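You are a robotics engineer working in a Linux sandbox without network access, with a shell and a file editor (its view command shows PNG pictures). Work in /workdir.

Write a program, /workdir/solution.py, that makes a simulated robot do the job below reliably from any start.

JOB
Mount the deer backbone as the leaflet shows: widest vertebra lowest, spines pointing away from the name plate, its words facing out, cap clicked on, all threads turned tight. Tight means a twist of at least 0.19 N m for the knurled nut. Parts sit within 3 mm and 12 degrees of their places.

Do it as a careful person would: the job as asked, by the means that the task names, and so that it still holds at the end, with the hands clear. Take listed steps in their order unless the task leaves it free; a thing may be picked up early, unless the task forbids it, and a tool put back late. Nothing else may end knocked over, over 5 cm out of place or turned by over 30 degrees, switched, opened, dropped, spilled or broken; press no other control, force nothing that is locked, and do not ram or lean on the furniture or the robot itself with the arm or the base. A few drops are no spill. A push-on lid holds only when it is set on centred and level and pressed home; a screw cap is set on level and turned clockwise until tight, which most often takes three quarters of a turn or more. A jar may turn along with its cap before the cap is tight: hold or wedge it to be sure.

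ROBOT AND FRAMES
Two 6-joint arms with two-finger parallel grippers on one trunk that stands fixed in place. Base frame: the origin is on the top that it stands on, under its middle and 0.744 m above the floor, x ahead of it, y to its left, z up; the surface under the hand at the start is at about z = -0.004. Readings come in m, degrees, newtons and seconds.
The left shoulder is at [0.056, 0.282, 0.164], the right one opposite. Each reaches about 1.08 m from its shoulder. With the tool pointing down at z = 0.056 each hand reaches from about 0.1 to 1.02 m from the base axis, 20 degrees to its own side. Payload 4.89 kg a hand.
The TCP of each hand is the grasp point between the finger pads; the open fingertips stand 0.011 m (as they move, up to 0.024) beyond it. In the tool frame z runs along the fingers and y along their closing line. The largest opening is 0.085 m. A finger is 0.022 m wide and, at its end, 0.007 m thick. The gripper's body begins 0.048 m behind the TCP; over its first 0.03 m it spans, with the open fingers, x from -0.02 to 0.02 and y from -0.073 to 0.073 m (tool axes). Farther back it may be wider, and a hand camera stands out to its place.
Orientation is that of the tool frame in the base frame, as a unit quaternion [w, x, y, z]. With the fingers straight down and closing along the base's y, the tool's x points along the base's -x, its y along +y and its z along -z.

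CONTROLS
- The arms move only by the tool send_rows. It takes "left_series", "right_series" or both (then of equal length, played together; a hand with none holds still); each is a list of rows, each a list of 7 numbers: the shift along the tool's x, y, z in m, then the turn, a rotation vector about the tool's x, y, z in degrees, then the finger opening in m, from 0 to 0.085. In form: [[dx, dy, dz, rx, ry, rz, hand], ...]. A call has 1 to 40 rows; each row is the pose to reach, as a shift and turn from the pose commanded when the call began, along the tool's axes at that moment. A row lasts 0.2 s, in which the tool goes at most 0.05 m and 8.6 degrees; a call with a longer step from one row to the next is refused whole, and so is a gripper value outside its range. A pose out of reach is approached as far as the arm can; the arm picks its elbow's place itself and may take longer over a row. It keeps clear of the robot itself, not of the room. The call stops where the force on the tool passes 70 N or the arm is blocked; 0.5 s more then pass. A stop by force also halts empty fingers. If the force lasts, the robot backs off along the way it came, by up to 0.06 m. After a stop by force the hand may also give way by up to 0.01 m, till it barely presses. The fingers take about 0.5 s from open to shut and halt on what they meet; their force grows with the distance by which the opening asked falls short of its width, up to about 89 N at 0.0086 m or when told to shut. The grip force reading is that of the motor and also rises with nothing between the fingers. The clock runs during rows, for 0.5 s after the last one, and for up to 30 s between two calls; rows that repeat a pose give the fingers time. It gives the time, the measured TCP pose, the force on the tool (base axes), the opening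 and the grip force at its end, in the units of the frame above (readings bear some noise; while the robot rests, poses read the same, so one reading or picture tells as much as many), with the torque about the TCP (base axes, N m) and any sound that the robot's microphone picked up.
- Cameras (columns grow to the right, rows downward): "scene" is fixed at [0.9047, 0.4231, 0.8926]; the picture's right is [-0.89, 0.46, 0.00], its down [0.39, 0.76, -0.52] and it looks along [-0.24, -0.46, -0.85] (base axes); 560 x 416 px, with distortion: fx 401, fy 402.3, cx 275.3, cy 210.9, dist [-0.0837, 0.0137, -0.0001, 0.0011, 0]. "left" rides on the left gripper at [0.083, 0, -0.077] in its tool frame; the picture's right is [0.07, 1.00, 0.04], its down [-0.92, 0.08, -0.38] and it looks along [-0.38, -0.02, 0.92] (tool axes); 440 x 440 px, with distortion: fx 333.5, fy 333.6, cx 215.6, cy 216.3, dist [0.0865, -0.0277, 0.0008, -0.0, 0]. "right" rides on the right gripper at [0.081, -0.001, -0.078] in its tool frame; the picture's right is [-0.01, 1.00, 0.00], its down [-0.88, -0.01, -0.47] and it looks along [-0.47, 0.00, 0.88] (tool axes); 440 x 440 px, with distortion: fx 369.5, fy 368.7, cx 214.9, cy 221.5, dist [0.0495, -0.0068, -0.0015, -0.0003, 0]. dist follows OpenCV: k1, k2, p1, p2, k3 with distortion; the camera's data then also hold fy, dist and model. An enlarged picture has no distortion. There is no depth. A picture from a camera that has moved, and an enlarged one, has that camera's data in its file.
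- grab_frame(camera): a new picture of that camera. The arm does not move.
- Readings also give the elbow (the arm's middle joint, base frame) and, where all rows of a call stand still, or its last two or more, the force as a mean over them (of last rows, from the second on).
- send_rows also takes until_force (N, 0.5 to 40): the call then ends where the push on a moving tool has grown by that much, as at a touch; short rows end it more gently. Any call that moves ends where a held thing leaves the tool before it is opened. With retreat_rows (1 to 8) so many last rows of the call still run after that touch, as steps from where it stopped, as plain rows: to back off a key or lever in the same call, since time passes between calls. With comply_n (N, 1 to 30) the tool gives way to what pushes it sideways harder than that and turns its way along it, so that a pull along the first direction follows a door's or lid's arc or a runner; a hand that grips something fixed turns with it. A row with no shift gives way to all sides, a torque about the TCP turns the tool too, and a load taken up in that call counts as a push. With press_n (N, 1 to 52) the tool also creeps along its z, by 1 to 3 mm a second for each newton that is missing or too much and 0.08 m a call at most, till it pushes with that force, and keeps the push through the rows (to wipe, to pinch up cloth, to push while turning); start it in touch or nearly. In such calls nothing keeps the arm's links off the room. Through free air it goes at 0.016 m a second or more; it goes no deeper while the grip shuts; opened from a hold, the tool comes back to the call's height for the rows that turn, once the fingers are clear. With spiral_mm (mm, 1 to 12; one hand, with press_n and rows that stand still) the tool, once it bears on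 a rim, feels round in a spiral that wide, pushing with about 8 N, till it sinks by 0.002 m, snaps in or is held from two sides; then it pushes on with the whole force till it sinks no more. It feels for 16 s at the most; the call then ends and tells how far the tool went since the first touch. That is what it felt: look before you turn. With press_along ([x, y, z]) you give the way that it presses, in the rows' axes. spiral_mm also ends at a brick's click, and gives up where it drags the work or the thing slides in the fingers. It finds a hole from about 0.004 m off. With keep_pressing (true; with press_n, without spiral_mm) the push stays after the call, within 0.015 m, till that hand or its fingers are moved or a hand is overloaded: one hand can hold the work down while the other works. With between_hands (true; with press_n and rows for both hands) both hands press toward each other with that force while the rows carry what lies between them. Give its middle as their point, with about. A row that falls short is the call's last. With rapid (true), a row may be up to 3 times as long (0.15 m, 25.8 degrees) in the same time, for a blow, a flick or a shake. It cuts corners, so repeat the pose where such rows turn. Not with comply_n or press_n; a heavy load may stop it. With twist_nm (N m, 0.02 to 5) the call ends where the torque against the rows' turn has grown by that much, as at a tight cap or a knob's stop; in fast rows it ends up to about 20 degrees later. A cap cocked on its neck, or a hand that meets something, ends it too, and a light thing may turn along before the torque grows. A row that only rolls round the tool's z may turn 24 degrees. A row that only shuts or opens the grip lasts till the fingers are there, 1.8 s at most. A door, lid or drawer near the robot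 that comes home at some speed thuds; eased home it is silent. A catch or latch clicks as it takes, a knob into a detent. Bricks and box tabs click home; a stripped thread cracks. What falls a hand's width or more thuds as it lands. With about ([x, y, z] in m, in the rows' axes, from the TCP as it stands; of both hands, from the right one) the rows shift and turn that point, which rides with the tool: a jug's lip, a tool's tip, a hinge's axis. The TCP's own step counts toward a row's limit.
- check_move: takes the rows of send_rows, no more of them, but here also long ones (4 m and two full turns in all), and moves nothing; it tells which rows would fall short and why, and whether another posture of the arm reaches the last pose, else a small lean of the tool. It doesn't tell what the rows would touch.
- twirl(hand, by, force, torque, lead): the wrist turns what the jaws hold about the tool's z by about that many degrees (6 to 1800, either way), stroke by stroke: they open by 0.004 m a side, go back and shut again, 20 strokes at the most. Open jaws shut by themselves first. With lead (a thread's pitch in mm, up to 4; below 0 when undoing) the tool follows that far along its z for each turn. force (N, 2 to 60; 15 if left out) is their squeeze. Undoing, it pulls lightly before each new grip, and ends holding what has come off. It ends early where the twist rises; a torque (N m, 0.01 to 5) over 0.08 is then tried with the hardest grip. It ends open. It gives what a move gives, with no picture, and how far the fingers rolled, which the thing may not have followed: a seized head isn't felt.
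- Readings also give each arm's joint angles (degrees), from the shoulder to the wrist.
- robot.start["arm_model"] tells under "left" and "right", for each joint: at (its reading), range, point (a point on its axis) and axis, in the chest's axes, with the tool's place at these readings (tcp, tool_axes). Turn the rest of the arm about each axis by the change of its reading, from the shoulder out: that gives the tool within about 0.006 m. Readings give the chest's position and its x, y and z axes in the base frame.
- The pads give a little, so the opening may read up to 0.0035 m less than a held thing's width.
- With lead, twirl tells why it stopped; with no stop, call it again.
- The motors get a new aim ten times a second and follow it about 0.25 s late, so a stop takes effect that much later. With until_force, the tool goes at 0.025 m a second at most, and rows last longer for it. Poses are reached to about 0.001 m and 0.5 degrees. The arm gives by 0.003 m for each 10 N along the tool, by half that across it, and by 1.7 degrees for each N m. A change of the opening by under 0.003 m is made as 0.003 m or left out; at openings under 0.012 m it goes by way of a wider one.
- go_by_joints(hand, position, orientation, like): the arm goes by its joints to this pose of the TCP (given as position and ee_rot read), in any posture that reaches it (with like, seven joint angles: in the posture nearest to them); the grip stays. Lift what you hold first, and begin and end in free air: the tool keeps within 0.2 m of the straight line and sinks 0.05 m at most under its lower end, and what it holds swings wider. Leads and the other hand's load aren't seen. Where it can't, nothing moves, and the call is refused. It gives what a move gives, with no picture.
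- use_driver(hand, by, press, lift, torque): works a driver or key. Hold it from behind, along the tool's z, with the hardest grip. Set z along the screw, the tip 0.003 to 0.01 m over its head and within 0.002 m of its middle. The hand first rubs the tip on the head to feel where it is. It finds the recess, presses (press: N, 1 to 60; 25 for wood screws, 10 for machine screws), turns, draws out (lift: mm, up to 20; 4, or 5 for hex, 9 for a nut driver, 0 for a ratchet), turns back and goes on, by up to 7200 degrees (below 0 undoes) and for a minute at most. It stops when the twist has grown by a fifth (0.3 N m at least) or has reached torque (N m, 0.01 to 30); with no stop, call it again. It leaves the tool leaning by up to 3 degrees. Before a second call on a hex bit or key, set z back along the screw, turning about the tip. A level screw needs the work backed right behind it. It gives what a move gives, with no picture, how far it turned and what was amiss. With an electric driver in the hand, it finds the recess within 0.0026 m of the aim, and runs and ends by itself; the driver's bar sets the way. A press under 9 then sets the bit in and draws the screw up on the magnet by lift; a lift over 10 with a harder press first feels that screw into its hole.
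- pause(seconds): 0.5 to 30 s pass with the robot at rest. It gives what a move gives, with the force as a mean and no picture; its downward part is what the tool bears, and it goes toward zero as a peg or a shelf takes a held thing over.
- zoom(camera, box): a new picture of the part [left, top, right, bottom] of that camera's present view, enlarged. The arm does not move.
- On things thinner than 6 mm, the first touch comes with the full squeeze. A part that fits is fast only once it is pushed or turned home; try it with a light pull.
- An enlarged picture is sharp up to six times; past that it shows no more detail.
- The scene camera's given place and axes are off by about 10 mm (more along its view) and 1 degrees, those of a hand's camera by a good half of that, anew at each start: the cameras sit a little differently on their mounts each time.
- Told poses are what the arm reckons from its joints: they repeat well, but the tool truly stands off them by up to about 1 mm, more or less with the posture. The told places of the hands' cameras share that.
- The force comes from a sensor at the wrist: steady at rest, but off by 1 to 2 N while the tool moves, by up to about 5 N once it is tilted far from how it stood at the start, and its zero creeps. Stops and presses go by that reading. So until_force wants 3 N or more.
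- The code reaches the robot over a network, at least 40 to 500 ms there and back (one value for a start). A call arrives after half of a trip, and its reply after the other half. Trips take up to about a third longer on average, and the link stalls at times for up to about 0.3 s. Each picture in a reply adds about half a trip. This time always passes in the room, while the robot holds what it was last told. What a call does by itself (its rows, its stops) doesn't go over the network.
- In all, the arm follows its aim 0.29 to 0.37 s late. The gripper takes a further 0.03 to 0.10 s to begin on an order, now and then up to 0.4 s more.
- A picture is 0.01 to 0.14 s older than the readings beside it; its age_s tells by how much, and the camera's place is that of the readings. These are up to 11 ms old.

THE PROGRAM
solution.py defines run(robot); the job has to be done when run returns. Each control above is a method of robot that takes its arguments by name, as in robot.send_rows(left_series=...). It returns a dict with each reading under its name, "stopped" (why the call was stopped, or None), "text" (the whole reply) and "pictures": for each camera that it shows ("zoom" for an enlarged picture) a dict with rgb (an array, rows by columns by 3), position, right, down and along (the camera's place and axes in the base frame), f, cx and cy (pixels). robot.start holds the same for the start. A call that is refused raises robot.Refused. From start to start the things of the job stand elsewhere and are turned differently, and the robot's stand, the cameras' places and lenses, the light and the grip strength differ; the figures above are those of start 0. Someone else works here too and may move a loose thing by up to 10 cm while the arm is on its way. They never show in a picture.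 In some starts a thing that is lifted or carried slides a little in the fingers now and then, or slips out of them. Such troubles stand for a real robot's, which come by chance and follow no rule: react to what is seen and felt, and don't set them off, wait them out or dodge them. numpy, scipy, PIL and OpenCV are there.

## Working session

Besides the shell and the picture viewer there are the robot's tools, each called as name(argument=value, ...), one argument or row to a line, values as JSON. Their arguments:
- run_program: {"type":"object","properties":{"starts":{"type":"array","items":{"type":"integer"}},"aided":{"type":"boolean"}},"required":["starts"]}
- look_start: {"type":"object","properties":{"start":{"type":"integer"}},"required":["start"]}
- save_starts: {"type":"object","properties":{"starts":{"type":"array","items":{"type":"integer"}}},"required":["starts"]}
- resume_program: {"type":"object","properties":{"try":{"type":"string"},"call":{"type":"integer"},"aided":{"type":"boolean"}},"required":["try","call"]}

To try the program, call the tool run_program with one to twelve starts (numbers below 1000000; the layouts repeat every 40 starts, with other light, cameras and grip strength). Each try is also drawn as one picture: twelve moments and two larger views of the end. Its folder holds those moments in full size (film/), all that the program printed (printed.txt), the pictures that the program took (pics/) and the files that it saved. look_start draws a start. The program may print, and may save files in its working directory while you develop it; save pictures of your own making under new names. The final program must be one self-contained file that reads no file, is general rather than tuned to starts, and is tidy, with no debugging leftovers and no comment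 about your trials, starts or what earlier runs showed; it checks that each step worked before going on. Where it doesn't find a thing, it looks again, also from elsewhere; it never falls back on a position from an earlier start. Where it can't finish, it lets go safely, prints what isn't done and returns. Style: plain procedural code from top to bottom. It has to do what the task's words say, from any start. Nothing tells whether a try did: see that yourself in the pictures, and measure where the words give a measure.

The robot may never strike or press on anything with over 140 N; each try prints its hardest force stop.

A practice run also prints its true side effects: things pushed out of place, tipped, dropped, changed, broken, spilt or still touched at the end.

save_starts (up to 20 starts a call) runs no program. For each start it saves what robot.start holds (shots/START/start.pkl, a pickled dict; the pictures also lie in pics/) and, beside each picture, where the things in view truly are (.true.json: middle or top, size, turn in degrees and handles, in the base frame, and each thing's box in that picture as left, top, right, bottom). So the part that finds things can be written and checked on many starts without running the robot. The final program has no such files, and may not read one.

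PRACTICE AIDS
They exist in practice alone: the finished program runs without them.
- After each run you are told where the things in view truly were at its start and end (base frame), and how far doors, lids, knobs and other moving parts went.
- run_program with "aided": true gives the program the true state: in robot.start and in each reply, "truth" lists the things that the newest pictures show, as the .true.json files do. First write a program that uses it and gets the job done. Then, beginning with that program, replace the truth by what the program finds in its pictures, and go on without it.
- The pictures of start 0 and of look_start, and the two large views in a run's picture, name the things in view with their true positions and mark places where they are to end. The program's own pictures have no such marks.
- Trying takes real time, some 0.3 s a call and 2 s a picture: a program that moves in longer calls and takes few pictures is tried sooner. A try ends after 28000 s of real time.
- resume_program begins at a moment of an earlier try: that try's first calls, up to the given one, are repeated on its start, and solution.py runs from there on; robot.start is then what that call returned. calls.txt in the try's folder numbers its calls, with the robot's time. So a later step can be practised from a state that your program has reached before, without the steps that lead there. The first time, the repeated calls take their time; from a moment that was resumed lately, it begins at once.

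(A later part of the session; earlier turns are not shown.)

```bash
cd /workdir && cat src/h_plan.py
```

```text
# ---------------------------------------------------------------- choosing a hand and a grasp

# How each kind is set down: the right way, and halfway there from upside down. From halfway, the plate sinks on its back.
ATTITUDES = {kind: [turn(EX, tip) for tip in tips]
             for kind, tips in {'bone': (0, 90), 'disc': (0, 0), 'nut': (0, 90), 'cap': (90, 90), 'plate': (0, -9)}.items()}


def grasp_families(part):
    """For each: where the pads touch, the width there, azimuths, tilts, final tilts, and how far the tips go past in mm."""
    (width, depth, height), mid, all_round = size(part), shift(*middle(part)), range(0, 360, 15)
    return {
        'bone': [(mid, depth, (0, 180), (0, 25, -25, 45, -45, 180), (0,), (height / 2 / MM - 3, 6)),
                 (shift(z=height - 2.5 * MM), 0.027 * state['scale'], (60, 90, 120, 240, 270, 300), (0, 20, -20, 40, -40), (), (4, 1)),
                 (mid @ shift(y=depth / 2 - 4 * MM), 4.4 * MM, (90, 270), (56, -124, 62, -118, 48, -132, 90, -90), (), (3,)),
                 (shift(z=height / 2) @ turn(EX, -90), height, (0, 180), (60, -60), (), (2,))],
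        'disc': [(mid, width, all_round, (0, 20, -20), (0,), (6, 3.5, 1.2))],
        'nut': [(shift(z=0.63 * height), width, all_round, (0, 18, -18, 36, -36, 50, 56, 90), (0,), (5.5, 3.5, 2)),
                (shift(z=0.45 * height), width, all_round, (-124, -128, 180), (), (3.5, 2))],
        'cap': [(shift(z=0.45 * height), width, all_round[::2], (-90, -70, -55, -110, 90, 70, 110, 57), (-90, -70, -55), (5.5, 3.5, 2)),
                (mid @ turn(EX, -90), height, (0, 180), (0,), (), (5.5, 3.5)),
                (mid @ turn(EX, -90), height, all_round, (0,), (), (3.5,))],
        'plate': [(shift(z=0.75 * height), width, (-90, 90), (-25, -32, -18, -40, 0, 15, -10, 25, 55),
                   (-25, -32, -18, -40, 55), (7, 1)),
                  (shift(z=0.52 * height), width, (-90, 90), (55, -32, 90), (55,), (-7, 1))],
    }[part['kind']]


def grasps(part):
    """The ways to hold a part, cheapest first. Each gives the tool's pose in the part's frame.

    A grasp is 'final' if the part can be mounted in it; the others only serve to set it down in a better way.
    """
    if 'grasps' not in part:
        kind, options = part['kind'], []
        for number, (touch, span, azimuths, tilts, finals, bites) in enumerate(grasp_families(part)):
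            for azimuth, tilt, bite, aside, slack in itertools.product(azimuths, tilts, bites, (0, 4, -4, 7, -7), (13, 7)):
                pose = touch @ hand_down((0, 0, 0), azimuth, tilt) @ shift(aside * MM, 0, bite * MM - fingertip(span))
                cost = (0.3 * tilts.index(tilt) + 0.8 * bites.index(bite) + 0.25 * abs(aside)
                        + 3 * (kind == 'bone' and abs(aside) > 5) + (slack < 10) + 2 * number + 4 * (bite < 0))
                options.append({'pose': pose, 'width': span, 'gap': span + slack * MM, 'cost': cost,
                                'final': tilt in finals and (kind != 'plate' or azimuth * tilt > 0)})
        part['grasps'] = sorted(options, key=lambda grasp: grasp['cost'])
    return part['grasps']


def floor_room(part, pose, grasp, margin=2.5 * MM):
    """How far the fingertips stay above the board or the table while they close on the part at this pose."""
    points = cloud_of(part, pose)[:, :3]
    error = (points[:, 2] - ground(points, -MM)).min()
    tips = [line([-0.011, y, fingertip(gap)], [0.011, y, fingertip(gap)], 0.004)
            for gap in (grasp['gap'], grasp['width']) for side in (-1, 1) for y in side * (gap / 2 + np.array([0, 0.0075]))]
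    tips = carry(pose @ grasp['pose'], np.vstack(tips))
    return (tips[:, 2] - ground(tips, margin)).min() - (error if -7.5 * MM < error < 3.5 * MM else 0)


def above(pose, height):
    """A tool pose raised between its own fingers: upward, but not along the line on which they close."""
    return shift(*height * unit(EZ - pose[2, 1] * pose[:3, 1])) @ pose


def strain(hand, poses, gap, cloud):
    """How awkward these poses are for the arm; infinite where one is not possible. The leaflet could be moved."""
    room = min(clearance(hand, pose, gap, cloud) for pose in poses)
    roll = abs(wrist_roll(hand, poses[0]))
    if room < 1.5 * MM or roll > ROLL_LIMIT - 9:
        return np.inf
    if not any(waiting_places(OTHER[hand], poses, cloud_of(things['leaflet'], things['leaflet']['pose']), 0.045)):
        return np.inf
    reach = np.linalg.norm(poses[0][:2, 3] - state['shoulder'][hand][:2])
    return (max(0, 5 - room / MM) / 2 + (roll / 160) ** 2 / 2 + 6 * max(0, reach - 0.65) + 0.3 * (hand not in state['stand_z'])
            + 3 * hinders(things['leaflet']['pose'], hand, poses))


def hinders(leaflet_pose, hand, poses):
    cloud = cloud_of(things['leaflet'], leaflet_pose)
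    return any(-1 < clearance(hand, pose, 0.06, cloud) < 1.5 * MM for pose in poses)


def entry(part):
    """Where a part first meets the rod or the slot, in the stand's frame."""
    return shift(*state['scale'] * np.array([0, SLOT_Y, SLOT_TOP] if part['kind'] == 'plate' else [0, 0, ROD_TOP]))


def way_down(part, grasp_pose):
    """How far the hand can take a part down from its entry: to its seat, or till the rod nears the palm."""
    way = entry(part)[2, 3] - seat(part)[2, 3]
    if part['name'] not in STACK:
        return way
    overhang = max(0, fingertip(size(part)[1]) - grasp_pose[2, 3] + 1.5 * MM)
    return min(way - overhang - (NUT_THREAD + MM) * (part['kind'] == 'nut'), 0.043 + grasp_pose[2, 3])


def spying(part, pose):
    """From the tool's pose at the entry, a pose from which its camera sees both the part and its goal."""
    aside = {'plate': 0.0, 'cap': 0.0}.get(part['kind'], -0.028) * pose[:3, 0] * [1, 1, 0]
    aside -= {'bone': 0.018, 'plate': 0.005}.get(part['kind'], 0) * things['stand']['pose'][:3, 1]
    return shift(*(aside + (0.022 if part['kind'] == 'plate' else 0.014) * EZ)) @ pose


def mounting_poses(part, grasp_pose, spin):
    pose = things['stand']['pose'] @ entry(part) @ turn(EZ, spin) @ grasp_pose
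    return [shift(z=-way_down(part, grasp_pose)) @ pose, spying(part, pose)]


def picking_poses(pose, grasp):
    return [pose @ grasp['pose'], above(pose @ grasp['pose'], 0.06)]


def suits(part, pose, grasp):
    """Whether the hand is above the part and off the ground. For a flat plate, the fingertips have to reach the ground."""
    hand = pose @ grasp['pose']
    least, most = (0.2 * MM, 2 * MM) if is_flat_plate(part, pose) else (1.4 * MM, 1)
    return lean(-hand[:3, 2]) <= 65 and abs(hand[2, 1]) <= 0.4 and least < floor_room(part, pose, grasp) < most


def picking_cost(hand, part, pose, grasp, cloud):
    if not suits(part, pose, grasp):
        return np.inf
    failures = sum(hand == earlier and apart(tried, grasp['pose'])[1] < 20 for earlier, tried in part['failed'])
    cloud = np.vstack([cloud, cloud_of(part, pose)])
    return grasp['cost'] + 1.5 * failures + strain(hand, picking_poses(pose, grasp), grasp['gap'], cloud)


def mounting_plan(part, pose, endings):
    """The best way to take the part from this pose straight to the stand; None if there is none."""
    cloud, best = obstacles(part['name'], *part['movable']), None
    at_stand = obstacles(*PARTS, *part['movable'], 'stand') if part['name'] in STACK else cloud
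    for (number, grasp), hand in itertools.product(enumerate(grasps(part)), HANDS):
        limit = best['cost'] if best else 30
        cost = picking_cost(hand, part, pose, grasp, cloud) if grasp['final'] and grasp['cost'] < limit else np.inf
        if cost >= limit:
            continue
        if (number, hand) not in endings:
            endings[number, hand] = min((strain(hand, mounting_poses(part, grasp['pose'], spin), grasp['gap'], at_stand), spin)
                                        for spin in range(0, 360 if part['kind'] in ROUND else 1, 20))
        ending, spin = endings[number, hand]
        if cost + ending < limit:
            best = {'cost': cost + ending, 'hand': hand, 'grasp': grasp, 'spin': spin,
                    'poses': picking_poses(pose, grasp) + mounting_poses(part, grasp['pose'], spin)}
    return best


def free_rests(part, near, attitude):
    """Poses in which the part could rest on the board in this attitude, in the roomiest places near a point."""
    board, cloud = things['board'], obstacles(part['name'])
    places = carry(board['pose'], [[x, y, 0] for x in np.arange(-0.32, 0.33, 0.04) for y in (-0.08, -0.04, 0, 0.04, 0.08)])
    room = (cdist(places[:, :2], cloud[:, :2]) - cloud[:, 3] - 0.3 * np.minimum(cloud[:, 2], 0.25)).min(1)
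    order = np.argsort(0.15 * np.linalg.norm(places - near, axis=1) - np.minimum(room, 0.1))
    rest = attitude @ shift(*-middle(part))
    rest, chosen = shift(z=-cloud_of(part, rest)[:, 2].min()) @ rest, []
    for place in places[order][room[order] > max(size(part)) / 2 + 0.012]:
        if len(chosen) < 4 and all(np.linalg.norm(place - other) > 0.1 for other in chosen):
            chosen.append(place)
    return [[upright(place, yaw) @ rest for yaw in range(0, 360, 30)] for place in chosen]


def spun(part, rest, grasp):
    """A round part's rest, turned about its own axis so that the hand is on top if it lies on its side."""
    return rest @ turn(EZ, 90 - heading(-grasp['pose'][:3, 2])) if part['kind'] in ROUND else rest


def picks(part, pose, rest, cloud, count):
    """The first few ways to take the part at this pose that also serve to bring it to this rest: cost, hand and grasp."""
    found = ((picking_cost(hand, part, pose, grasp, cloud), hand, grasp) for grasp in grasps(part)
             if suits(part, pose, grasp) and suits(part, spun(part, rest, grasp), grasp) for hand in HANDS)
    return sorted(itertools.islice((pick for pick in found if pick[0] < 30), count), key=lambda pick: pick[0])


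def moving_plan(part, attitude, onward_cost):
    """A way to set the part down in this attitude where it can be taken better; None if there is none."""
    cloud, places = obstacles(part['name'], *part['movable']), free_rests(part, centre(part), attitude)
    ways = picks(part, part['pose'], places[0][0], cloud, 40) if places else []
    for rests in places if ways else []:
        best = None
        for rest in rests:
            onward = onward_cost(rest)
            for cost, hand, grasp in ways:
                limit, goal = best['cost'] if best else 60, spun(part, rest, grasp)
                cost += 4 + onward
                cost += picking_cost(hand, part, goal, grasp, cloud) - grasp['cost'] if cost < limit else 0
                if cost < limit:
                    best = {'cost': cost, 'hand': hand, 'grasp': grasp, 'rest': goal,
                            'poses': picking_poses(part['pose'], grasp) + picking_poses(goal, grasp)}
        if best:
            return best
    return None


def make_plan(part):
    """The best way to deal with the part; None if there is none.

    A part that lies upside down is righted in two steps. It may first have to be turned to face another way.
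    """
    pose, endings, (right, halfway) = part['pose'], {}, ATTITUDES[part['kind']]

    def mounting_cost(rest):
        return (mounting_plan(part, rest, endings) or {'cost': np.inf})['cost']

    def tipping_cost(attitude, rest):
        ways = picks(part, rest, shift(z=0.2) @ attitude, obstacles(part['name'], *part['movable']), 4)
        return ways[0][0] if ways else np.inf

    if is_upside_down(part, pose):
        attitude, plans = halfway, [moving_plan(part, halfway, functools.partial(tipping_cost, right))]
    else:
        attitude, plans = right, [mounting_plan(part, pose, endings)]
        if not plans[0] or plans[0]['cost'] > 12:
            plans.append(moving_plan(part, right, mounting_cost))
    return (min(filter(None, plans), key=lambda plan: plan['cost'], default=None)
            or moving_plan(part, frame(pose[:3, :3]), functools.partial(tipping_cost, attitude)))
```

```bash
cd /workdir && cat src/a_base.py src/b_things.py src/c_arm.py
```

```text
import functools
import itertools

import cv2
import numpy as np
from numpy.lib.stride_tricks import sliding_window_view
from scipy import ndimage
from scipy.spatial import ConvexHull
from scipy.spatial.distance import cdist
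from scipy.spatial.transform import Rotation

HANDS = ('left', 'right')
OTHER = {'left': 'right', 'right': 'left'}
SIDE = {'left': 1.0, 'right': -1.0}
EX, EY, EZ = np.eye(3)
MM = 0.001

# What the program has learnt so far: the robot's readings and calibration, and the things by name.
state = {}
things = {}


class Trouble(Exception):
    """A step did not work out."""


# ---------------------------------------------------------------- geometry

def frame(rotation=np.eye(3), position=(0, 0, 0)):
    pose = np.eye(4)
    pose[:3, :3], pose[:3, 3] = rotation, position
    return pose


def shift(x=0.0, y=0.0, z=0.0):
    return frame(position=(x, y, z))


def turn(axis, degrees):
    return frame(cv2.Rodrigues(np.asarray(axis, float) * np.radians(degrees))[0])


def inverse(pose):
    return frame(pose[:3, :3].T, -pose[:3, :3].T @ pose[:3, 3])


def carry(pose, points):
    return np.asarray(points) @ pose[:3, :3].T + pose[:3, 3]


def unit(vector):
    return vector / np.maximum(np.linalg.norm(vector, axis=-1, keepdims=True), 1e-12)


def cross(a, b):
    return np.array([a[1] * b[2] - a[2] * b[1], a[2] * b[0] - a[0] * b[2], a[0] * b[1] - a[1] * b[0]])


def wrap(degrees):
    return (degrees + 180) % 360 - 180


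def heading(vector):
    return np.degrees(np.arctan2(vector[1], vector[0]))


def lean(axis):
    """Degrees between a direction and straight up."""
    return np.degrees(np.arccos(np.clip(axis[2], -1, 1)))


def turn_vector(pose):
    return Rotation.from_matrix(pose[:3, :3]).as_rotvec(degrees=True)


def apart(a, b):
    """Distance in m and angle in degrees between two poses."""
    return np.linalg.norm(a[:3, 3] - b[:3, 3]), np.linalg.norm(turn_vector(inverse(a) @ b))


def upright(position, yaw=0.0):
    return shift(*position) @ turn(EZ, yaw)


def hand_down(position, azimuth, tilt=0.0):
    """Fingers down, camera on the side of the azimuth. A positive tilt swings the camera up over the fingers."""
    return upright(position, azimuth) @ turn(EX, 180) @ turn(EY, tilt)


def line(a, b, step):
    a, b = np.array(a, float), np.array(b, float)
    return np.linspace(a, b, max(2, int(np.ceil(np.linalg.norm(b - a) / step)) + 1))


def balls(points, radius):
    """A cloud: points, each with a radius."""
    return np.c_[points, np.full(len(points), radius)]


def cloud_distance(a, b):
    return (cdist(a[:, :3], b[:, :3]) - a[:, 3:] - b[:, 3]).min()


# ---------------------------------------------------------------- the things' shapes
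# A shape is made of convex solids and of marks: loops on or just under a face, such as the rim of a bore.
# Sizes are nominal, in mm; the kit's true scale is measured on the stand. A part's frame lies at the lower end of
# its bore, z along the bore. Assembled, all frames share the stand's axes: spines along +y, slot and words toward -y.

BOARD_THICKNESS = 9 * MM
SLATE_TOP, COLLAR_TOP, ROD_TOP = 20.2 * MM, 30.5 * MM, 251.2 * MM
SLOT_Y, SLOT_TOP, SLOT_FLOOR = -42.3 * MM, 29.2 * MM, 21.5 * MM
PAST_SHOULDER = 35 * MM  # this far down the rod, a part is on its square
NUT_THREAD = 6 * MM  # the last of the nut's way, which it has to be turned
CAP_LOOSE = 7 * MM  # how far the cap goes on before it has to be pressed


def ring(radius, z, count=32):
    angles = np.arange(count) * 2 * np.pi / count
    return np.c_[radius * np.cos(angles), radius * np.sin(angles), np.full(count, z)]


def rectangle(width, depth, z, y=0):
    return np.array([[i * width / 2, y + j * depth / 2, z] for i, j in ((-1, -1), (1, -1), (1, 1), (-1, 1))])


def block(width, depth, bottom, top, y=0):
    return np.vstack([rectangle(width, depth, bottom, y), rectangle(width, depth, top, y)])


def lathe(*profile):
    return np.vstack([ring(radius, z) for radius, z in profile])


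def ball(centre, radii):
    return np.vstack([ring(np.cos(rise), np.sin(rise), 10) for rise in np.radians([-72, -36, 0, 36, 72])]) * radii + centre


def post(x, y, z, radius, half_height):
    """An upright spindle. The hull of two of them is a blade."""
    return np.vstack([ring(radius * girth, z + half_height * rise, 6)
                      for girth, rise in ((0.4, -1), (1, -0.6), (1, 0.6), (0.4, 1))]) + [x, y, 0]


def stand_shape():
    slate, collar, shoulder, top = 20.16, 30.50, 221.31, 251.19
    slot_y, slot_top, rod, tip, lip = -42.30, 29.24, 5.90, 2.51, 2.08
    solids = [block(147, 107.87, 0, slate), block(70.71, 13.61, slate, slot_top, slot_y),
              lathe((19.7, slate), (19.7, 24.69), (13.27, collar)),
              np.vstack([block(rod, rod, collar, shoulder), rectangle(3, 3, 223.11)]),
              lathe((tip, 220), (tip, top - 1), (tip - 0.5, top - 0.3), (1.2, top))]
    width, depth = 59.80, 3.41
    marks = [(rectangle(width + lip, depth + lip, slot_top, slot_y), EZ, 0), (rectangle(width, depth, slot_top - 1.01, slot_y), EZ, 1.5)]
    return solids, marks


def disc_shape():
    radius, height, bore, rim = 12.31, 5.90, 4.55, 5.59
    marks = [(ring(rim, height), EZ, 0), (ring(bore, height - 1), EZ, 1), (ring(rim, 0), -EZ, 0), (ring(bore, 1), -EZ, 1)]
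    return [lathe((radius, 0), (radius, height))], marks


def nut_shape():
    radius, face, boss, height, bore, rim = 13.79, 12.88, 3.71, 13.63, 2.77, 3.05
    wheel = lathe((face, boss), (radius, boss + 1), (radius, height - 1), (face, height))
    marks = [(ring(rim, height), EZ, 0), (ring(bore, height - 0.5), EZ, 1), (ring(bore + 1, 0), -EZ, 0), (ring(bore, 1), -EZ, 1)]
    return [wheel, lathe((8.5, 0), (8.5, boss))], marks


def cap_shape():
    return [lathe((6.63, 0), (7.30, 5), (7.31, 9), (6.73, 13), (4.01, 17), (0.5, 18.73))], []


def plate_shape():
    label = rectangle(55.17, 20.75, -1.5, 19.43)[:, [0, 2, 1]]
    return [block(58.43, 2.96, 0, 31.4)], [(label, -EY, 0)]


def holder_shape():
    return [block(70.7, 13.6, 0, 9)], []


def bone_shape(rank):
    height, reach, length = 29.42 - 0.98 * rank, 60.91 - 7.36 * rank, 39.07 + 0.97 * rank
    radius, face, waist, level = 13.51, 12.82, 9.21, height / 2
    body = [lathe((face, 0), (radius, 1.5), (radius, 3), (waist, 8)), lathe((waist, 2), (waist, height - 2)),
            lathe((waist, height - 8), (radius, height - 3), (radius, height - 1.5), (face, height))]
    elbow = post(0.57 * reach + 4.31, -0.43, level - 0.22, 1.77, 4.81)
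    corner, fork = post(8.54, 17.43, level + 0.11, 2.87, 7.55), post(0, 25.20, level + 0.92, 2.47, 6.85)
    half = [np.vstack([post(10, 4.86, level - 0.22, 3.12, 1.43), elbow]),
            np.vstack([elbow, post(reach, -7.81, level + 2.60, 1.45, 5.97)]),
            np.vstack([post(9.53, 8, level + 0.56, 1.87, 7.63), corner]), np.vstack([corner, fork]),
            ball([12.25, 21.05, level + 7.48], [3.94, 3.44, 3.54]), ball([6.53, 24.50, level - 7.31], [2.90, 2.51, 4.12])]
    spine = np.vstack([post(0, 25, level + 0.45, 2.07, 7.25), post(0, length, level + 0.80, 2.22, 7.58)])
    marks = [(rectangle(side, side, z), normal, depth) for side, depth in ((9.84, 0), (6.17, 1.5))
             for z, normal in ((height - depth, EZ), (depth, -EZ))]
    return body + half + [solid * [-1, 1, 1] for solid in half] + [spine], marks


def leaflet_shape():
    return [np.vstack([rectangle(420.00, 1, 1), rectangle(420.00, 1, 263.00, 150.00)])], []


def board_shape():
    return [block(823.5, 303.7, -0.1, 0)], []


def pedestal_shape():
    return [lathe((7, -8), (7, 0))], []


# For each kind: its shape, how closely that follows the real thing, and the spacing of its obstacle points.
KINDS = {'stand': (stand_shape, 0.6 * MM, 8 * MM), 'bone': (bone_shape, 0.7 * MM, 5 * MM),
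         'disc': (disc_shape, 0.4 * MM, 5 * MM), 'nut': (nut_shape, 0.5 * MM, 5 * MM),
         'cap': (cap_shape, 0.4 * MM, 4 * MM), 'plate': (plate_shape, 0.5 * MM, 6 * MM),
         'holder': (holder_shape, 0.6 * MM, 7 * MM), 'pedestal': (pedestal_shape, 0.6 * MM, 7 * MM),
         'leaflet': (leaflet_shape, 5 * MM, 20 * MM), 'board': (board_shape, 3 * MM, 50 * MM)}


def surface_points(triangles, spacing):
    points = [triangles.reshape(-1, 3)]
    for a, b, c in triangles[np.ptp(triangles, axis=1).max(1) > spacing]:
        points += [line(a, point, spacing / 2) for point in line(b, c, spacing / 2)]
    points = np.vstack(points)
    return points[np.unique(np.floor(points / spacing), axis=0, return_index=True)[1]]


@functools.cache
def shape(kind, *rank):
    """A shape's corners, the planes of its faces, its edges with their two faces each, and its marks."""
    builder, grain, spacing = KINDS[kind]
    solids, marks = builder(*rank)
    planes, firsts, edges, sides, triangles = [], [], [], [], []
    for solid in solids:
        hull = ConvexHull(solid * MM)
        firsts.append(len(planes))
        for face, (corners, neighbours) in enumerate(zip(hull.simplices, hull.neighbors)):
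            for corner, neighbour in enumerate(neighbours):
                if face < neighbour and hull.equations[face, :3] @ hull.equations[neighbour, :3] < 0.99999:
                    edges.append(hull.points[np.delete(corners, corner)])
                    sides.append((len(planes) + face, len(planes) + neighbour))
        planes.extend(hull.equations)
        triangles.extend(hull.points[hull.simplices])
    planes, sides, corners = np.array(planes), np.array(sides), np.vstack(solids) * MM
    low, high = corners.min(0), corners.max(0)
    bend = (planes[sides[:, 0], :3] * planes[sides[:, 1], :3]).sum(1)
    return {'solids': [solid * MM for solid in solids], 'planes': planes, 'firsts': firsts, 'edges': np.array(edges), 'sides': sides,
            'creases': (bend < 0.8) & (kind != 'bone'), 'size': high - low, 'middle': (low + high) / 2, 'grain': grain,
            'marks': [(np.stack([loop, np.roll(loop, 1, 0)], 1) * MM, normal, depth * MM) for loop, normal, depth in marks],
            'cloud': surface_points(np.array(triangles), spacing)}


def shape_of(thing):
    return shape('bone', thing['rank']) if thing['kind'] == 'bone' else shape(thing['kind'])


def scale_of(thing):
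    return 1.0 if thing['kind'] == 'leaflet' else state['scale']


def size(thing):
    return shape_of(thing)['size'] * scale_of(thing)


def middle(thing):
    """The middle of a thing's bounding box, in its own frame."""
    return shape_of(thing)['middle'] * scale_of(thing)


def centre(thing, pose=None):
    return carry(thing['pose'] if pose is None else pose, middle(thing))


def turned_over(thing, pose, axis=EY):
    """The pose after half a turn about one of the thing's axes, which leaves its outline much the same."""
    return pose @ shift(*middle(thing)) @ turn(axis, 180) @ shift(*-middle(thing))


def cloud_of(thing, pose):
    return balls(carry(pose, shape_of(thing)['cloud'] * scale_of(thing)), 0.0)


def placed(*but):
    """The things whose places are known, but for the board and those named."""
    return [thing for name, thing in things.items() if thing['pose'] is not None and name not in ('board', *but)]


def beyond(name, points):
    """How far outside the outline of the board or of the stand's slate the points lie; below zero within it."""
    thing = things[name]
    return (np.abs(carry(inverse(thing['pose']), points)[..., :2]) - size(thing)[:2] / 2).max(-1)


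def ground(points, margin=0.0):
    """The height of what lies under the points: the stand's slate, the board or the table."""
    on_slate = things['stand']['pose'] is not None and beyond('stand', points) < min(margin, MM)
    return state['board_z'] + np.where(on_slate, SLATE_TOP * state['scale'], -BOARD_THICKNESS * (beyond('board', points) > margin))


# ---------------------------------------------------------------- the arms' shape

UPPER_ARM, FOREARM, WRIST_LINK, WRIST_OFFSET, TOOL_LENGTH = 0.425, 0.392, 0.1, 0.134, 0.242
LINK_RADII = np.array([0.062, 0.056, 0.056, 0.057, 0.046, 0.046, 0.043])
ROLL_LIMIT = 171.0
WIDE_OPEN = 0.085
PALM = 0.048  # behind the TCP
GIVE = 0.5 * MM  # per newton
WAITING_PLACES = list(itertools.product((0, 25, -20, 50, -45, 75), (0.5, 0.22)))  # swing and height


def fingertip(gap):
    """How far the fingertips stand beyond the TCP at this opening."""
    return np.sqrt(0.057 ** 2 - (gap / 2 - 0.006) ** 2) - 0.033


def wrist_axes(hand, position, pointing):
    """The arm's outward direction, its pitch axis and the direction of its last link."""
    reach = position - TOOL_LENGTH * pointing - state['shoulder'][hand]
    swing = np.arctan2(reach[1], reach[0]) + SIDE[hand] * np.arcsin(min(1, WRIST_OFFSET / np.hypot(*reach[:2])))
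    outward = np.array([np.cos(swing), np.sin(swing), 0])
    pitch = np.array([-outward[1], outward[0], 0])
    return outward, pitch, unit(cross(pointing, pitch))


def wrist_roll(hand, pose):
    link = wrist_axes(hand, pose[:3, 3], pose[:3, 2])[2]
    return np.degrees(np.arctan2(link @ pose[:3, 1], -link @ pose[:3, 0]))


def rolled_pose(hand, position, pointing, roll):
    link = wrist_axes(hand, position, pointing)[2]
    return frame(np.column_stack([-link, cross(link, pointing), pointing]), position) @ turn(EZ, roll)


def arm_links(hand, pose, strict=True):
    """The ends of the arm's links at this tool pose; None where the posture is out of reach or awkward."""
    position, pointing = pose[:3, 3], pose[:3, 2]
    outward, pitch, link = wrist_axes(hand, position, pointing)
    base, inward = state['shoulder'][hand], -SIDE[hand] * pitch
    wrist = position - TOOL_LENGTH * pointing
    knuckle = wrist - WRIST_LINK * link
    out, up = (knuckle - base) @ outward, knuckle[2] - base[2]
    span = np.hypot(out, up)
    rise = np.arctan2(up, out) + np.arccos(min(1, (UPPER_ARM ** 2 + span ** 2 - FOREARM ** 2) / (2 * UPPER_ARM * span)))
    elbow = base + UPPER_ARM * (np.cos(rise) * outward + np.sin(rise) * EZ)
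    forearm_end = knuckle - WRIST_OFFSET * inward
    fore = forearm_end - elbow
    bend = wrap(heading((link @ outward, link[2])) - heading((fore @ outward, fore[2])))
    if strict and (not 0.17 < span < 0.8 or abs(pointing @ pitch) > 0.93 or not -125 < bend < 165
                   or (wrist - base) @ outward < 0.2 or abs(wrist_roll(hand, pose)) > ROLL_LIMIT):
        return None
    return np.array([[base, base + 0.14 * inward], [base + 0.138 * inward, elbow + 0.138 * inward],
                     [elbow, elbow + 0.14 * inward], [elbow, forearm_end], [forearm_end, knuckle],
                     [knuckle - 0.02 * link, wrist], [wrist - 0.02 * pointing, position - 0.125 * pointing]])


def hand_boxes(gap):
    """The gripper as boxes in the tool frame: low corner and high corner."""
    tip, half = fingertip(gap), gap / 2
    finger = np.array([[[-0.011, half, tip - 0.02], [0.011, half + 0.0075, tip]],
                       [[-0.011, half, tip - 0.04], [0.011, half + 0.015, tip - 0.018]],
                       [[-0.02, half, tip - 0.07], [0.02, half + 0.034, tip - 0.035]],
< truncated lines 362-371 >
...ray([[box[i, 0], box[j, 1], box[k, 2]] for box in boxes for i in (0, 1) for j in (0, 1) for k in (0, 1)])


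def box_distance(points, boxes):
    outside = np.maximum(np.maximum(boxes[:, None, 0] - points, points - boxes[:, None, 1]), 0)
    return np.sqrt((outside ** 2).sum(-1))


def link_distance(points, links):
    start, along = links[:, None, 0], links[:, None, 1] - links[:, None, 0]
    share = np.clip(((points - start) * along).sum(-1) / (along ** 2).sum(-1), 0, 1)
    return np.sqrt(((points - start - share[..., None] * along) ** 2).sum(-1))


def elbow_distance(points, links):
    """How far points are from the drum that houses the elbow."""
    offsets = points - links[1, 1]
    aside = np.abs(offsets @ unit(links[0, 1] - links[0, 0]))
    radial = np.sqrt(np.abs((offsets ** 2).sum(-1) - aside ** 2))
    return np.hypot(np.maximum(radial - 0.08, 0), np.maximum(aside - 0.078, 0))


def link_cloud(hand, pose):
    return np.vstack([balls(line(a, b, 0.02), radius) for (a, b), radius in zip(arm_links(hand, pose, False), LINK_RADII)])


def arm_cloud(hand, pose):
    return np.vstack([link_cloud(hand, pose), balls(carry(pose, box_corners(hand_boxes(WIDE_OPEN))), 0.012)])


def obstacles(*but):
    """A cloud of the things, but for those named, and of the robot's mast and the feet of its arms.

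    A stand that has to be found anew still counts where it was last seen.
    """
    clouds = [balls(line([0, 0, 0], [0, 0, 0.06], 0.03), 0.056), balls(line([-0.005, 0, 0.1], [-0.165, 0, 0.8], 0.02), 0.025)]
    for shoulder in state['shoulder'].values():
        foot = shoulder * [1, 1, 0]
        clouds += [balls(line(foot, shoulder, 0.03), 0.075), balls(foot + rectangle(0.13, 0.13, 0), 0.022)]
    stand, places = things['stand'], [(thing, thing['pose']) for thing in placed(*but)]
    if stand['pose'] is None and 'last' in stand and 'stand' not in but:
        places += [(stand, stand['last'])] + riders(stand['last'])
    return np.vstack(clouds + [cloud_of(thing, pose) for thing, pose in places])


def clearance(hand, pose, gap, cloud, load=None):
    """Free room round the fingers at this pose. The bulkier parts of the robot count as nearer than they are.

    The upper arm counts only where it all but touches a thing, since the leaflet may stand right before a shoulder.
    """
    links = arm_links(hand, pose)
    if links is None:
        return -1.0
    points, radii = cloud[:, :3], cloud[:, 3]
    high = points[:, 2] + radii > min(0.08, links[2:, :, 2].min() - 0.09)
    rooms = link_distance(points[high], links) - LINK_RADII[:, None]
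    rooms[2] = np.minimum(rooms[2], elbow_distance(points[high], links))
    rooms -= radii[high] + 0.008
    graze = rooms[:2, (radii[high] == 0) | (points[high, 2] > 0.3)].min(initial=1)
    boxes = hand_boxes(gap)
    margins = np.array([0, 0, 0.002, 0.004] * 2 + [0.004] * 3)
    corners = carry(pose, box_corners(boxes[margins > 0]))
    room = min(rooms[2:].min(initial=1), graze if graze < 0 else 1,
               (link_distance(corners, links[:4]) - LINK_RADII[:4, None]).min() - 0.01,
               corners[:, 2].min() - state['board_z'] - 0.005,
               (links[3:, :, 2] - LINK_RADII[3:, None]).min() - state['board_z'] - 0.02)
    if load is not None:
        boxes, margins = np.concatenate([boxes, [load]]), np.r_[margins, 0]
    local = carry(inverse(pose), points)
    near = (np.abs(local - [0.025, 0, -0.04]) - radii[:, None]).max(1) < 0.13
    return min(room, (box_distance(local[near], boxes) - margins[:, None] - radii[near]).min(initial=1))


# ---------------------------------------------------------------- moving

def call(name, **arguments):
    try:
        reply = getattr(state['robot'], name)(**arguments)
    except state['robot'].Refused as refusal:
        raise Trouble(f'the robot refused a call: {refusal}')
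    state['read'].update({key: value for key, value in reply.items() if key.startswith(HANDS)})
    state['heard'] += str(reply.get('heard') or '')
    return reply


def tool(hand):
    w, x, y, z = state['read'][hand + '_ee_rot']
    return frame(Rotation.from_quat([x, y, z, w]).as_matrix(), state['read'][hand + '_position'])


def opening(hand):
    return state['read'][hand + '_finger_gap']


def force(hand):
    return np.array(state['read'][hand + '_wrist_force'])


def between(hand, a, b, step=0.045, angle=7.5):
    """Poses from a to b: straight in position, and with the wrist never rolled past its limit."""
    rolls = wrist_roll(hand, a), wrist_roll(hand, b)
    count = int(np.ceil(max(apart(a, b)[0] / step, apart(a, b)[1] / angle, 1)))
    for _ in range(6):
        poses = [rolled_pose(hand, a[:3, 3] * (1 - s) + b[:3, 3] * s, unit(a[:3, 2] * (1 - s) + b[:3, 2] * s),
                             rolls[0] * (1 - s) + rolls[1] * s) for s in np.arange(count + 1) / count]
        cosine = min((np.sum(p[:3, :3] * q[:3, :3]) - 1) / 2 for p, q in zip(poses, poses[1:]))
        sharpest = np.degrees(np.arccos(np.clip(cosine, -1, 1)))
        if sharpest < angle + 0.8:
            return poses[1:]
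        count = min(int(np.ceil(count * sharpest / angle)), 120)
    return None


def play(hand, poses, **options):
    """Send the tool through these poses, one row each. Ends at the first stop."""
    while True:
        back = inverse(state['aim'][hand])
        rows = []
        for pose in poses[:40]:
            rotation = turn_vector(back @ pose)
            if rows and np.linalg.norm(rotation) > 165:
                break
            rows.append([*map(float, (back @ pose)[:3, 3]), *map(float, rotation), float(state['gap'][hand])])
        reply = call('send_rows', **{hand + '_series': rows}, **options)
        goal, poses = poses[len(rows) - 1], poses[len(rows):]
        miss, (distance, angle) = inverse(goal) @ tool(hand), apart(goal, tool(hand))
        state['aim'][hand] = tool(hand)
        if reply['stopped']:
            return reply
        if distance > 0.008 + GIVE * np.linalg.norm(force(hand)) or angle > 5:
            raise Trouble('the arm fell short of its goal')
        state['aim'][hand] = goal @ shift(*miss[:3, 3] / 2) @ turn(turn_vector(miss), 0.5)
        if not poses:
            return reply


def slide(hand, goal, step=0.045, **options):
    """Move straight to the goal, without a search for a free way."""
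    poses = between(hand, state['aim'][hand], goal, step)
    if poses is None:
        raise Trouble('the wrist cannot follow a straight move')
    return play(hand, poses, **options)


def pinpoint(hand, goal, tolerance=0.8 * MM):
    """Move straight to the goal and make up for what the arm falls short of it."""
    slide(hand, goal, 0.008)
    for _ in range(5):
        miss = goal[:3, 3] - tool(hand)[:3, 3]
        if not tolerance < np.linalg.norm(miss[:2]) < 4 * MM:
            break
        slide(hand, shift(*0.7 * miss[:2]) @ state['aim'][hand])


def exits(hand, pose, height, thorough):
    """Ways out of a pose, each a list of stations. One of them rises to the given height."""
    roll, foot = wrist_roll(hand, pose), state['shoulder'][hand][:2]

    def raised(z, reach=0.78, pointing=pose[:3, 2], start=pose):
        outward = start[:2, 3] - foot
        place = foot + unit(outward) * min(reach, np.linalg.norm(outward))
        return rolled_pose(hand, np.r_[place, max(z, start[2, 3])], pointing, roll)

    top, back = state['board_z'] + 0.33, pose @ shift(z=-0.08)
    drawn_in = raised(top + 0.08, 0.4, -EZ)
    ways = [[], [raised(height, 1)], [raised(top)], [raised(top + 0.08, 0.72)], [raised(top, pointing=-EZ)], [drawn_in],
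            [raised(top), drawn_in], [back, raised(top, start=back)], [back, raised(top, pointing=-EZ, start=back)]]
    for offset in ring(0.1, 0.06, 6) if thorough else ():
        sidestep = raised(0, pointing=-EZ, start=shift(*offset) @ pose)
        ways += [[sidestep], [sidestep, raised(top, pointing=-EZ, start=sidestep)]]
    return ways


def swept(hand, a, b):
    """Stations from a to b that lead the wrist round the shoulder instead of across it."""
    ends = [(carry(pose, -TOOL_LENGTH * EZ) - state['shoulder'][hand]) * [1, 1, 0] for pose in (a, b)]
    swing = heading(ends[1]) - heading(ends[0])
    if abs(swing) < 35:
        return [a, b]
    pointing = unit(a[:3, 2] + b[:3, 2])
    wrist = carry(turn(EZ, swing / 2), unit(ends[0])) * np.linalg.norm(ends, axis=1).mean() + state['shoulder'][hand]
    position = np.r_[(wrist + TOOL_LENGTH * pointing)[:2], (a[2, 3] + b[2, 3]) / 2]
    midway = rolled_pose(hand, position, pointing, (wrist_roll(hand, a) + wrist_roll(hand, b)) / 2)
    return swept(hand, a, midway) + swept(hand, midway, b)[1:]


def free_ways(hand, goal, cloud, thorough=False):
    """Ways to the goal that keep clear of the cloud, the shortest first. Each is a list of poses."""
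    start, load = state['aim'][hand], state['load'][hand]
    gap = max(state['gap'][hand], min(WIDE_OPEN, opening(hand)))
    ends = [clearance(hand, pose, gap, cloud, load) for pose in (start, goal)]

    def free(stations):
        for a, b in itertools.pairwise(stations):
            for pose in between(hand, a, b, 0.02, 8) or [None]:
                if pose is None or clearance(hand, pose, gap, cloud, load) < min(0.02, *(
                        room - 0.002 + (0.1 if room > -1 else 10) * np.linalg.norm(pose[:2, 3] - end[:2, 3])
                        for room, end in zip(ends, (start, goal)))):
                    return False
        return True

    outs, ins = ([[end] + way for way in exits(hand, end, height, thorough) if free([end] + way)]
                 for end, height in ((start, goal[2, 3]), (goal, start[2, 3])))
    for out, way_in in sorted(itertools.product(outs, ins), key=lambda pair: sum(
            effort(hand, b, a) + 0.1 for a, b in itertools.pairwise(pair[0] + pair[1][::-1]))):
        crossing = swept(hand, out[-1], way_in[-1])
        if free(crossing):
            legs = [between(hand, a, b) for a, b in itertools.pairwise(out + crossing[1:-1] + way_in[::-1])]
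            if all(legs):
                yield [pose for leg in legs for pose in leg]


def effort(hand, goal, start=None):
    """About how many rows it takes to get to the goal."""
    start = state['aim'][hand] if start is None else start
    distance, angle = apart(start, goal)
    return max(distance / 0.045, angle / 7.5, abs(wrist_roll(hand, goal) - wrist_roll(hand, start)) / 7.5)


def follow(hand, way):
    reply = play(hand, way + way[-1:])
    if reply['stopped']:
        raise Trouble(reply['stopped'])


def waiting_pose(hand, swing, height, roll=0.0):
    """The arm drawn in, swung out to its own side by so many degrees, with the hand this high over the shoulder."""
    offset = carry(turn(EZ, SIDE[hand] * swing), [0.3, -SIDE[hand] * WRIST_OFFSET, height])
    return rolled_pose(hand, state['shoulder'][hand] + offset, -EZ, roll)


def waiting_places(hand, poses, cloud, least=0.03, roll=0.0):
    """Where this arm can wait, clear of the cloud, while the other takes these poses: the room left, and the pose."""
    coming = np.vstack([arm_cloud(OTHER[hand], pose) for pose in poses])
    for swing, height in WAITING_PLACES:
        place = waiting_pose(hand, swing, height, roll)
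        room = cloud_distance(arm_cloud(hand, place), coming)
        if room > least and (own_room := clearance(hand, place, WIDE_OPEN, cloud)) > -4 * MM:
            yield min(room, 0.09 if own_room > 0 else least), place


def withdraw(hand, places):
    """Take the arm, past the other, to the first of these places that it can reach. Tells whether there was one."""
    for place in places:
        if effort(hand, place) < 0.5:
            return True
        for way in free_ways(hand, place, np.vstack([obstacles(), arm_cloud(OTHER[hand], tool(OTHER[hand]))])):
            follow(hand, way)
            return True
    return False


def make_way(hand, poses, cloud):
    """Take this arm to a waiting place that leaves the other room for these poses. Tells whether there was one."""
    roll = np.clip(wrist_roll(hand, tool(hand)), -100, 100)
    places = list(waiting_places(hand, poses, cloud, roll=roll)) or list(waiting_places(hand, poses, cloud))
    return withdraw(hand, [place for _, place in sorted(places, key=lambda entry: 0.001 * effort(hand, entry[1]) - entry[0])])


def stand_back():
    """Take both arms up and away from everything, the lower one first."""
    for hand in sorted(HANDS, key=lambda hand: tool(hand)[2, 3]) * 2:
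        cloud = np.vstack([arm_cloud(OTHER[hand], tool(OTHER[hand]))] + [cloud_of(thing, thing['pose']) for thing in placed()])
        places = [waiting_pose(hand, swing, height) for swing, height in WAITING_PLACES]
        rooms = [min(0.05, cloud_distance(arm_cloud(hand, place), cloud)) for place in places]
        withdraw(hand, [places[number] for number in np.argsort(np.negative(rooms), kind='stable') if rooms[number] > 0.015])
    state['clear'] = all(tool(hand)[2, 3] > state['board_z'] + 0.35 for hand in HANDS)


def go(hand, goal, onward, cloud, may_withdraw=True):
    """Move to the goal, with the other arm clear of the way, the onward poses and the cloud. Tells whether it could."""
    other = OTHER[hand]
    _, place = max(waiting_places(other, [goal, *onward], cloud), key=lambda entry: entry[0], default=(0, None))
    if place is None:
        return False
    for way in itertools.islice(free_ways(hand, goal, obstacles()), 4):
        if make_way(other, [tool(hand), *way[::-2], *onward], cloud):
            follow(hand, way)
            return True
    way = next(free_ways(hand, goal, np.vstack([obstacles(), arm_cloud(other, place)]), True), None)
    if way and withdraw(other, [place]):
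        follow(hand, way)
        return True
    return may_withdraw and make_way(hand, [tool(other), place], obstacles()) and go(hand, goal, onward, cloud, False)


def travel(hand, goals, room=0.001):
    """Go to the first of the goals that is free and can be reached. Tells whether there was one."""
    cloud = obstacles()
    free = (goal for goal in goals if clearance(hand, goal, state['gap'][hand], cloud, state['load'][hand]) > room)
    return any(go(hand, goal, [shift(z=-0.06) @ goal], cloud) for goal in itertools.islice(free, 5))


def travel_to(hand, goal):
    if not travel(hand, [goal]):
        raise Trouble('there is no free way for the arm')


def set_gap(hand, gap):
    state['gap'][hand] = float(np.clip(gap, 0, WIDE_OPEN))
    return play(hand, [state['aim'][hand]])


def roll_by(hand, degrees, **options):
    """Roll the tool about its own axis."""
    count, before = max(1, int(np.ceil(abs(degrees) / 24))), wrist_roll(hand, tool(hand))
    rows = [[0, 0, 0, 0, 0, float(degrees * min(k + 1, count) / count), state['gap'][hand]] for k in range(count + 2)]
    reply = call('send_rows', **{hand + '_series': rows}, **options)
    state['aim'][hand] = state['aim'][hand] @ turn(EZ, wrist_roll(hand, tool(hand)) - before if reply['stopped'] else degrees)
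    return reply
```

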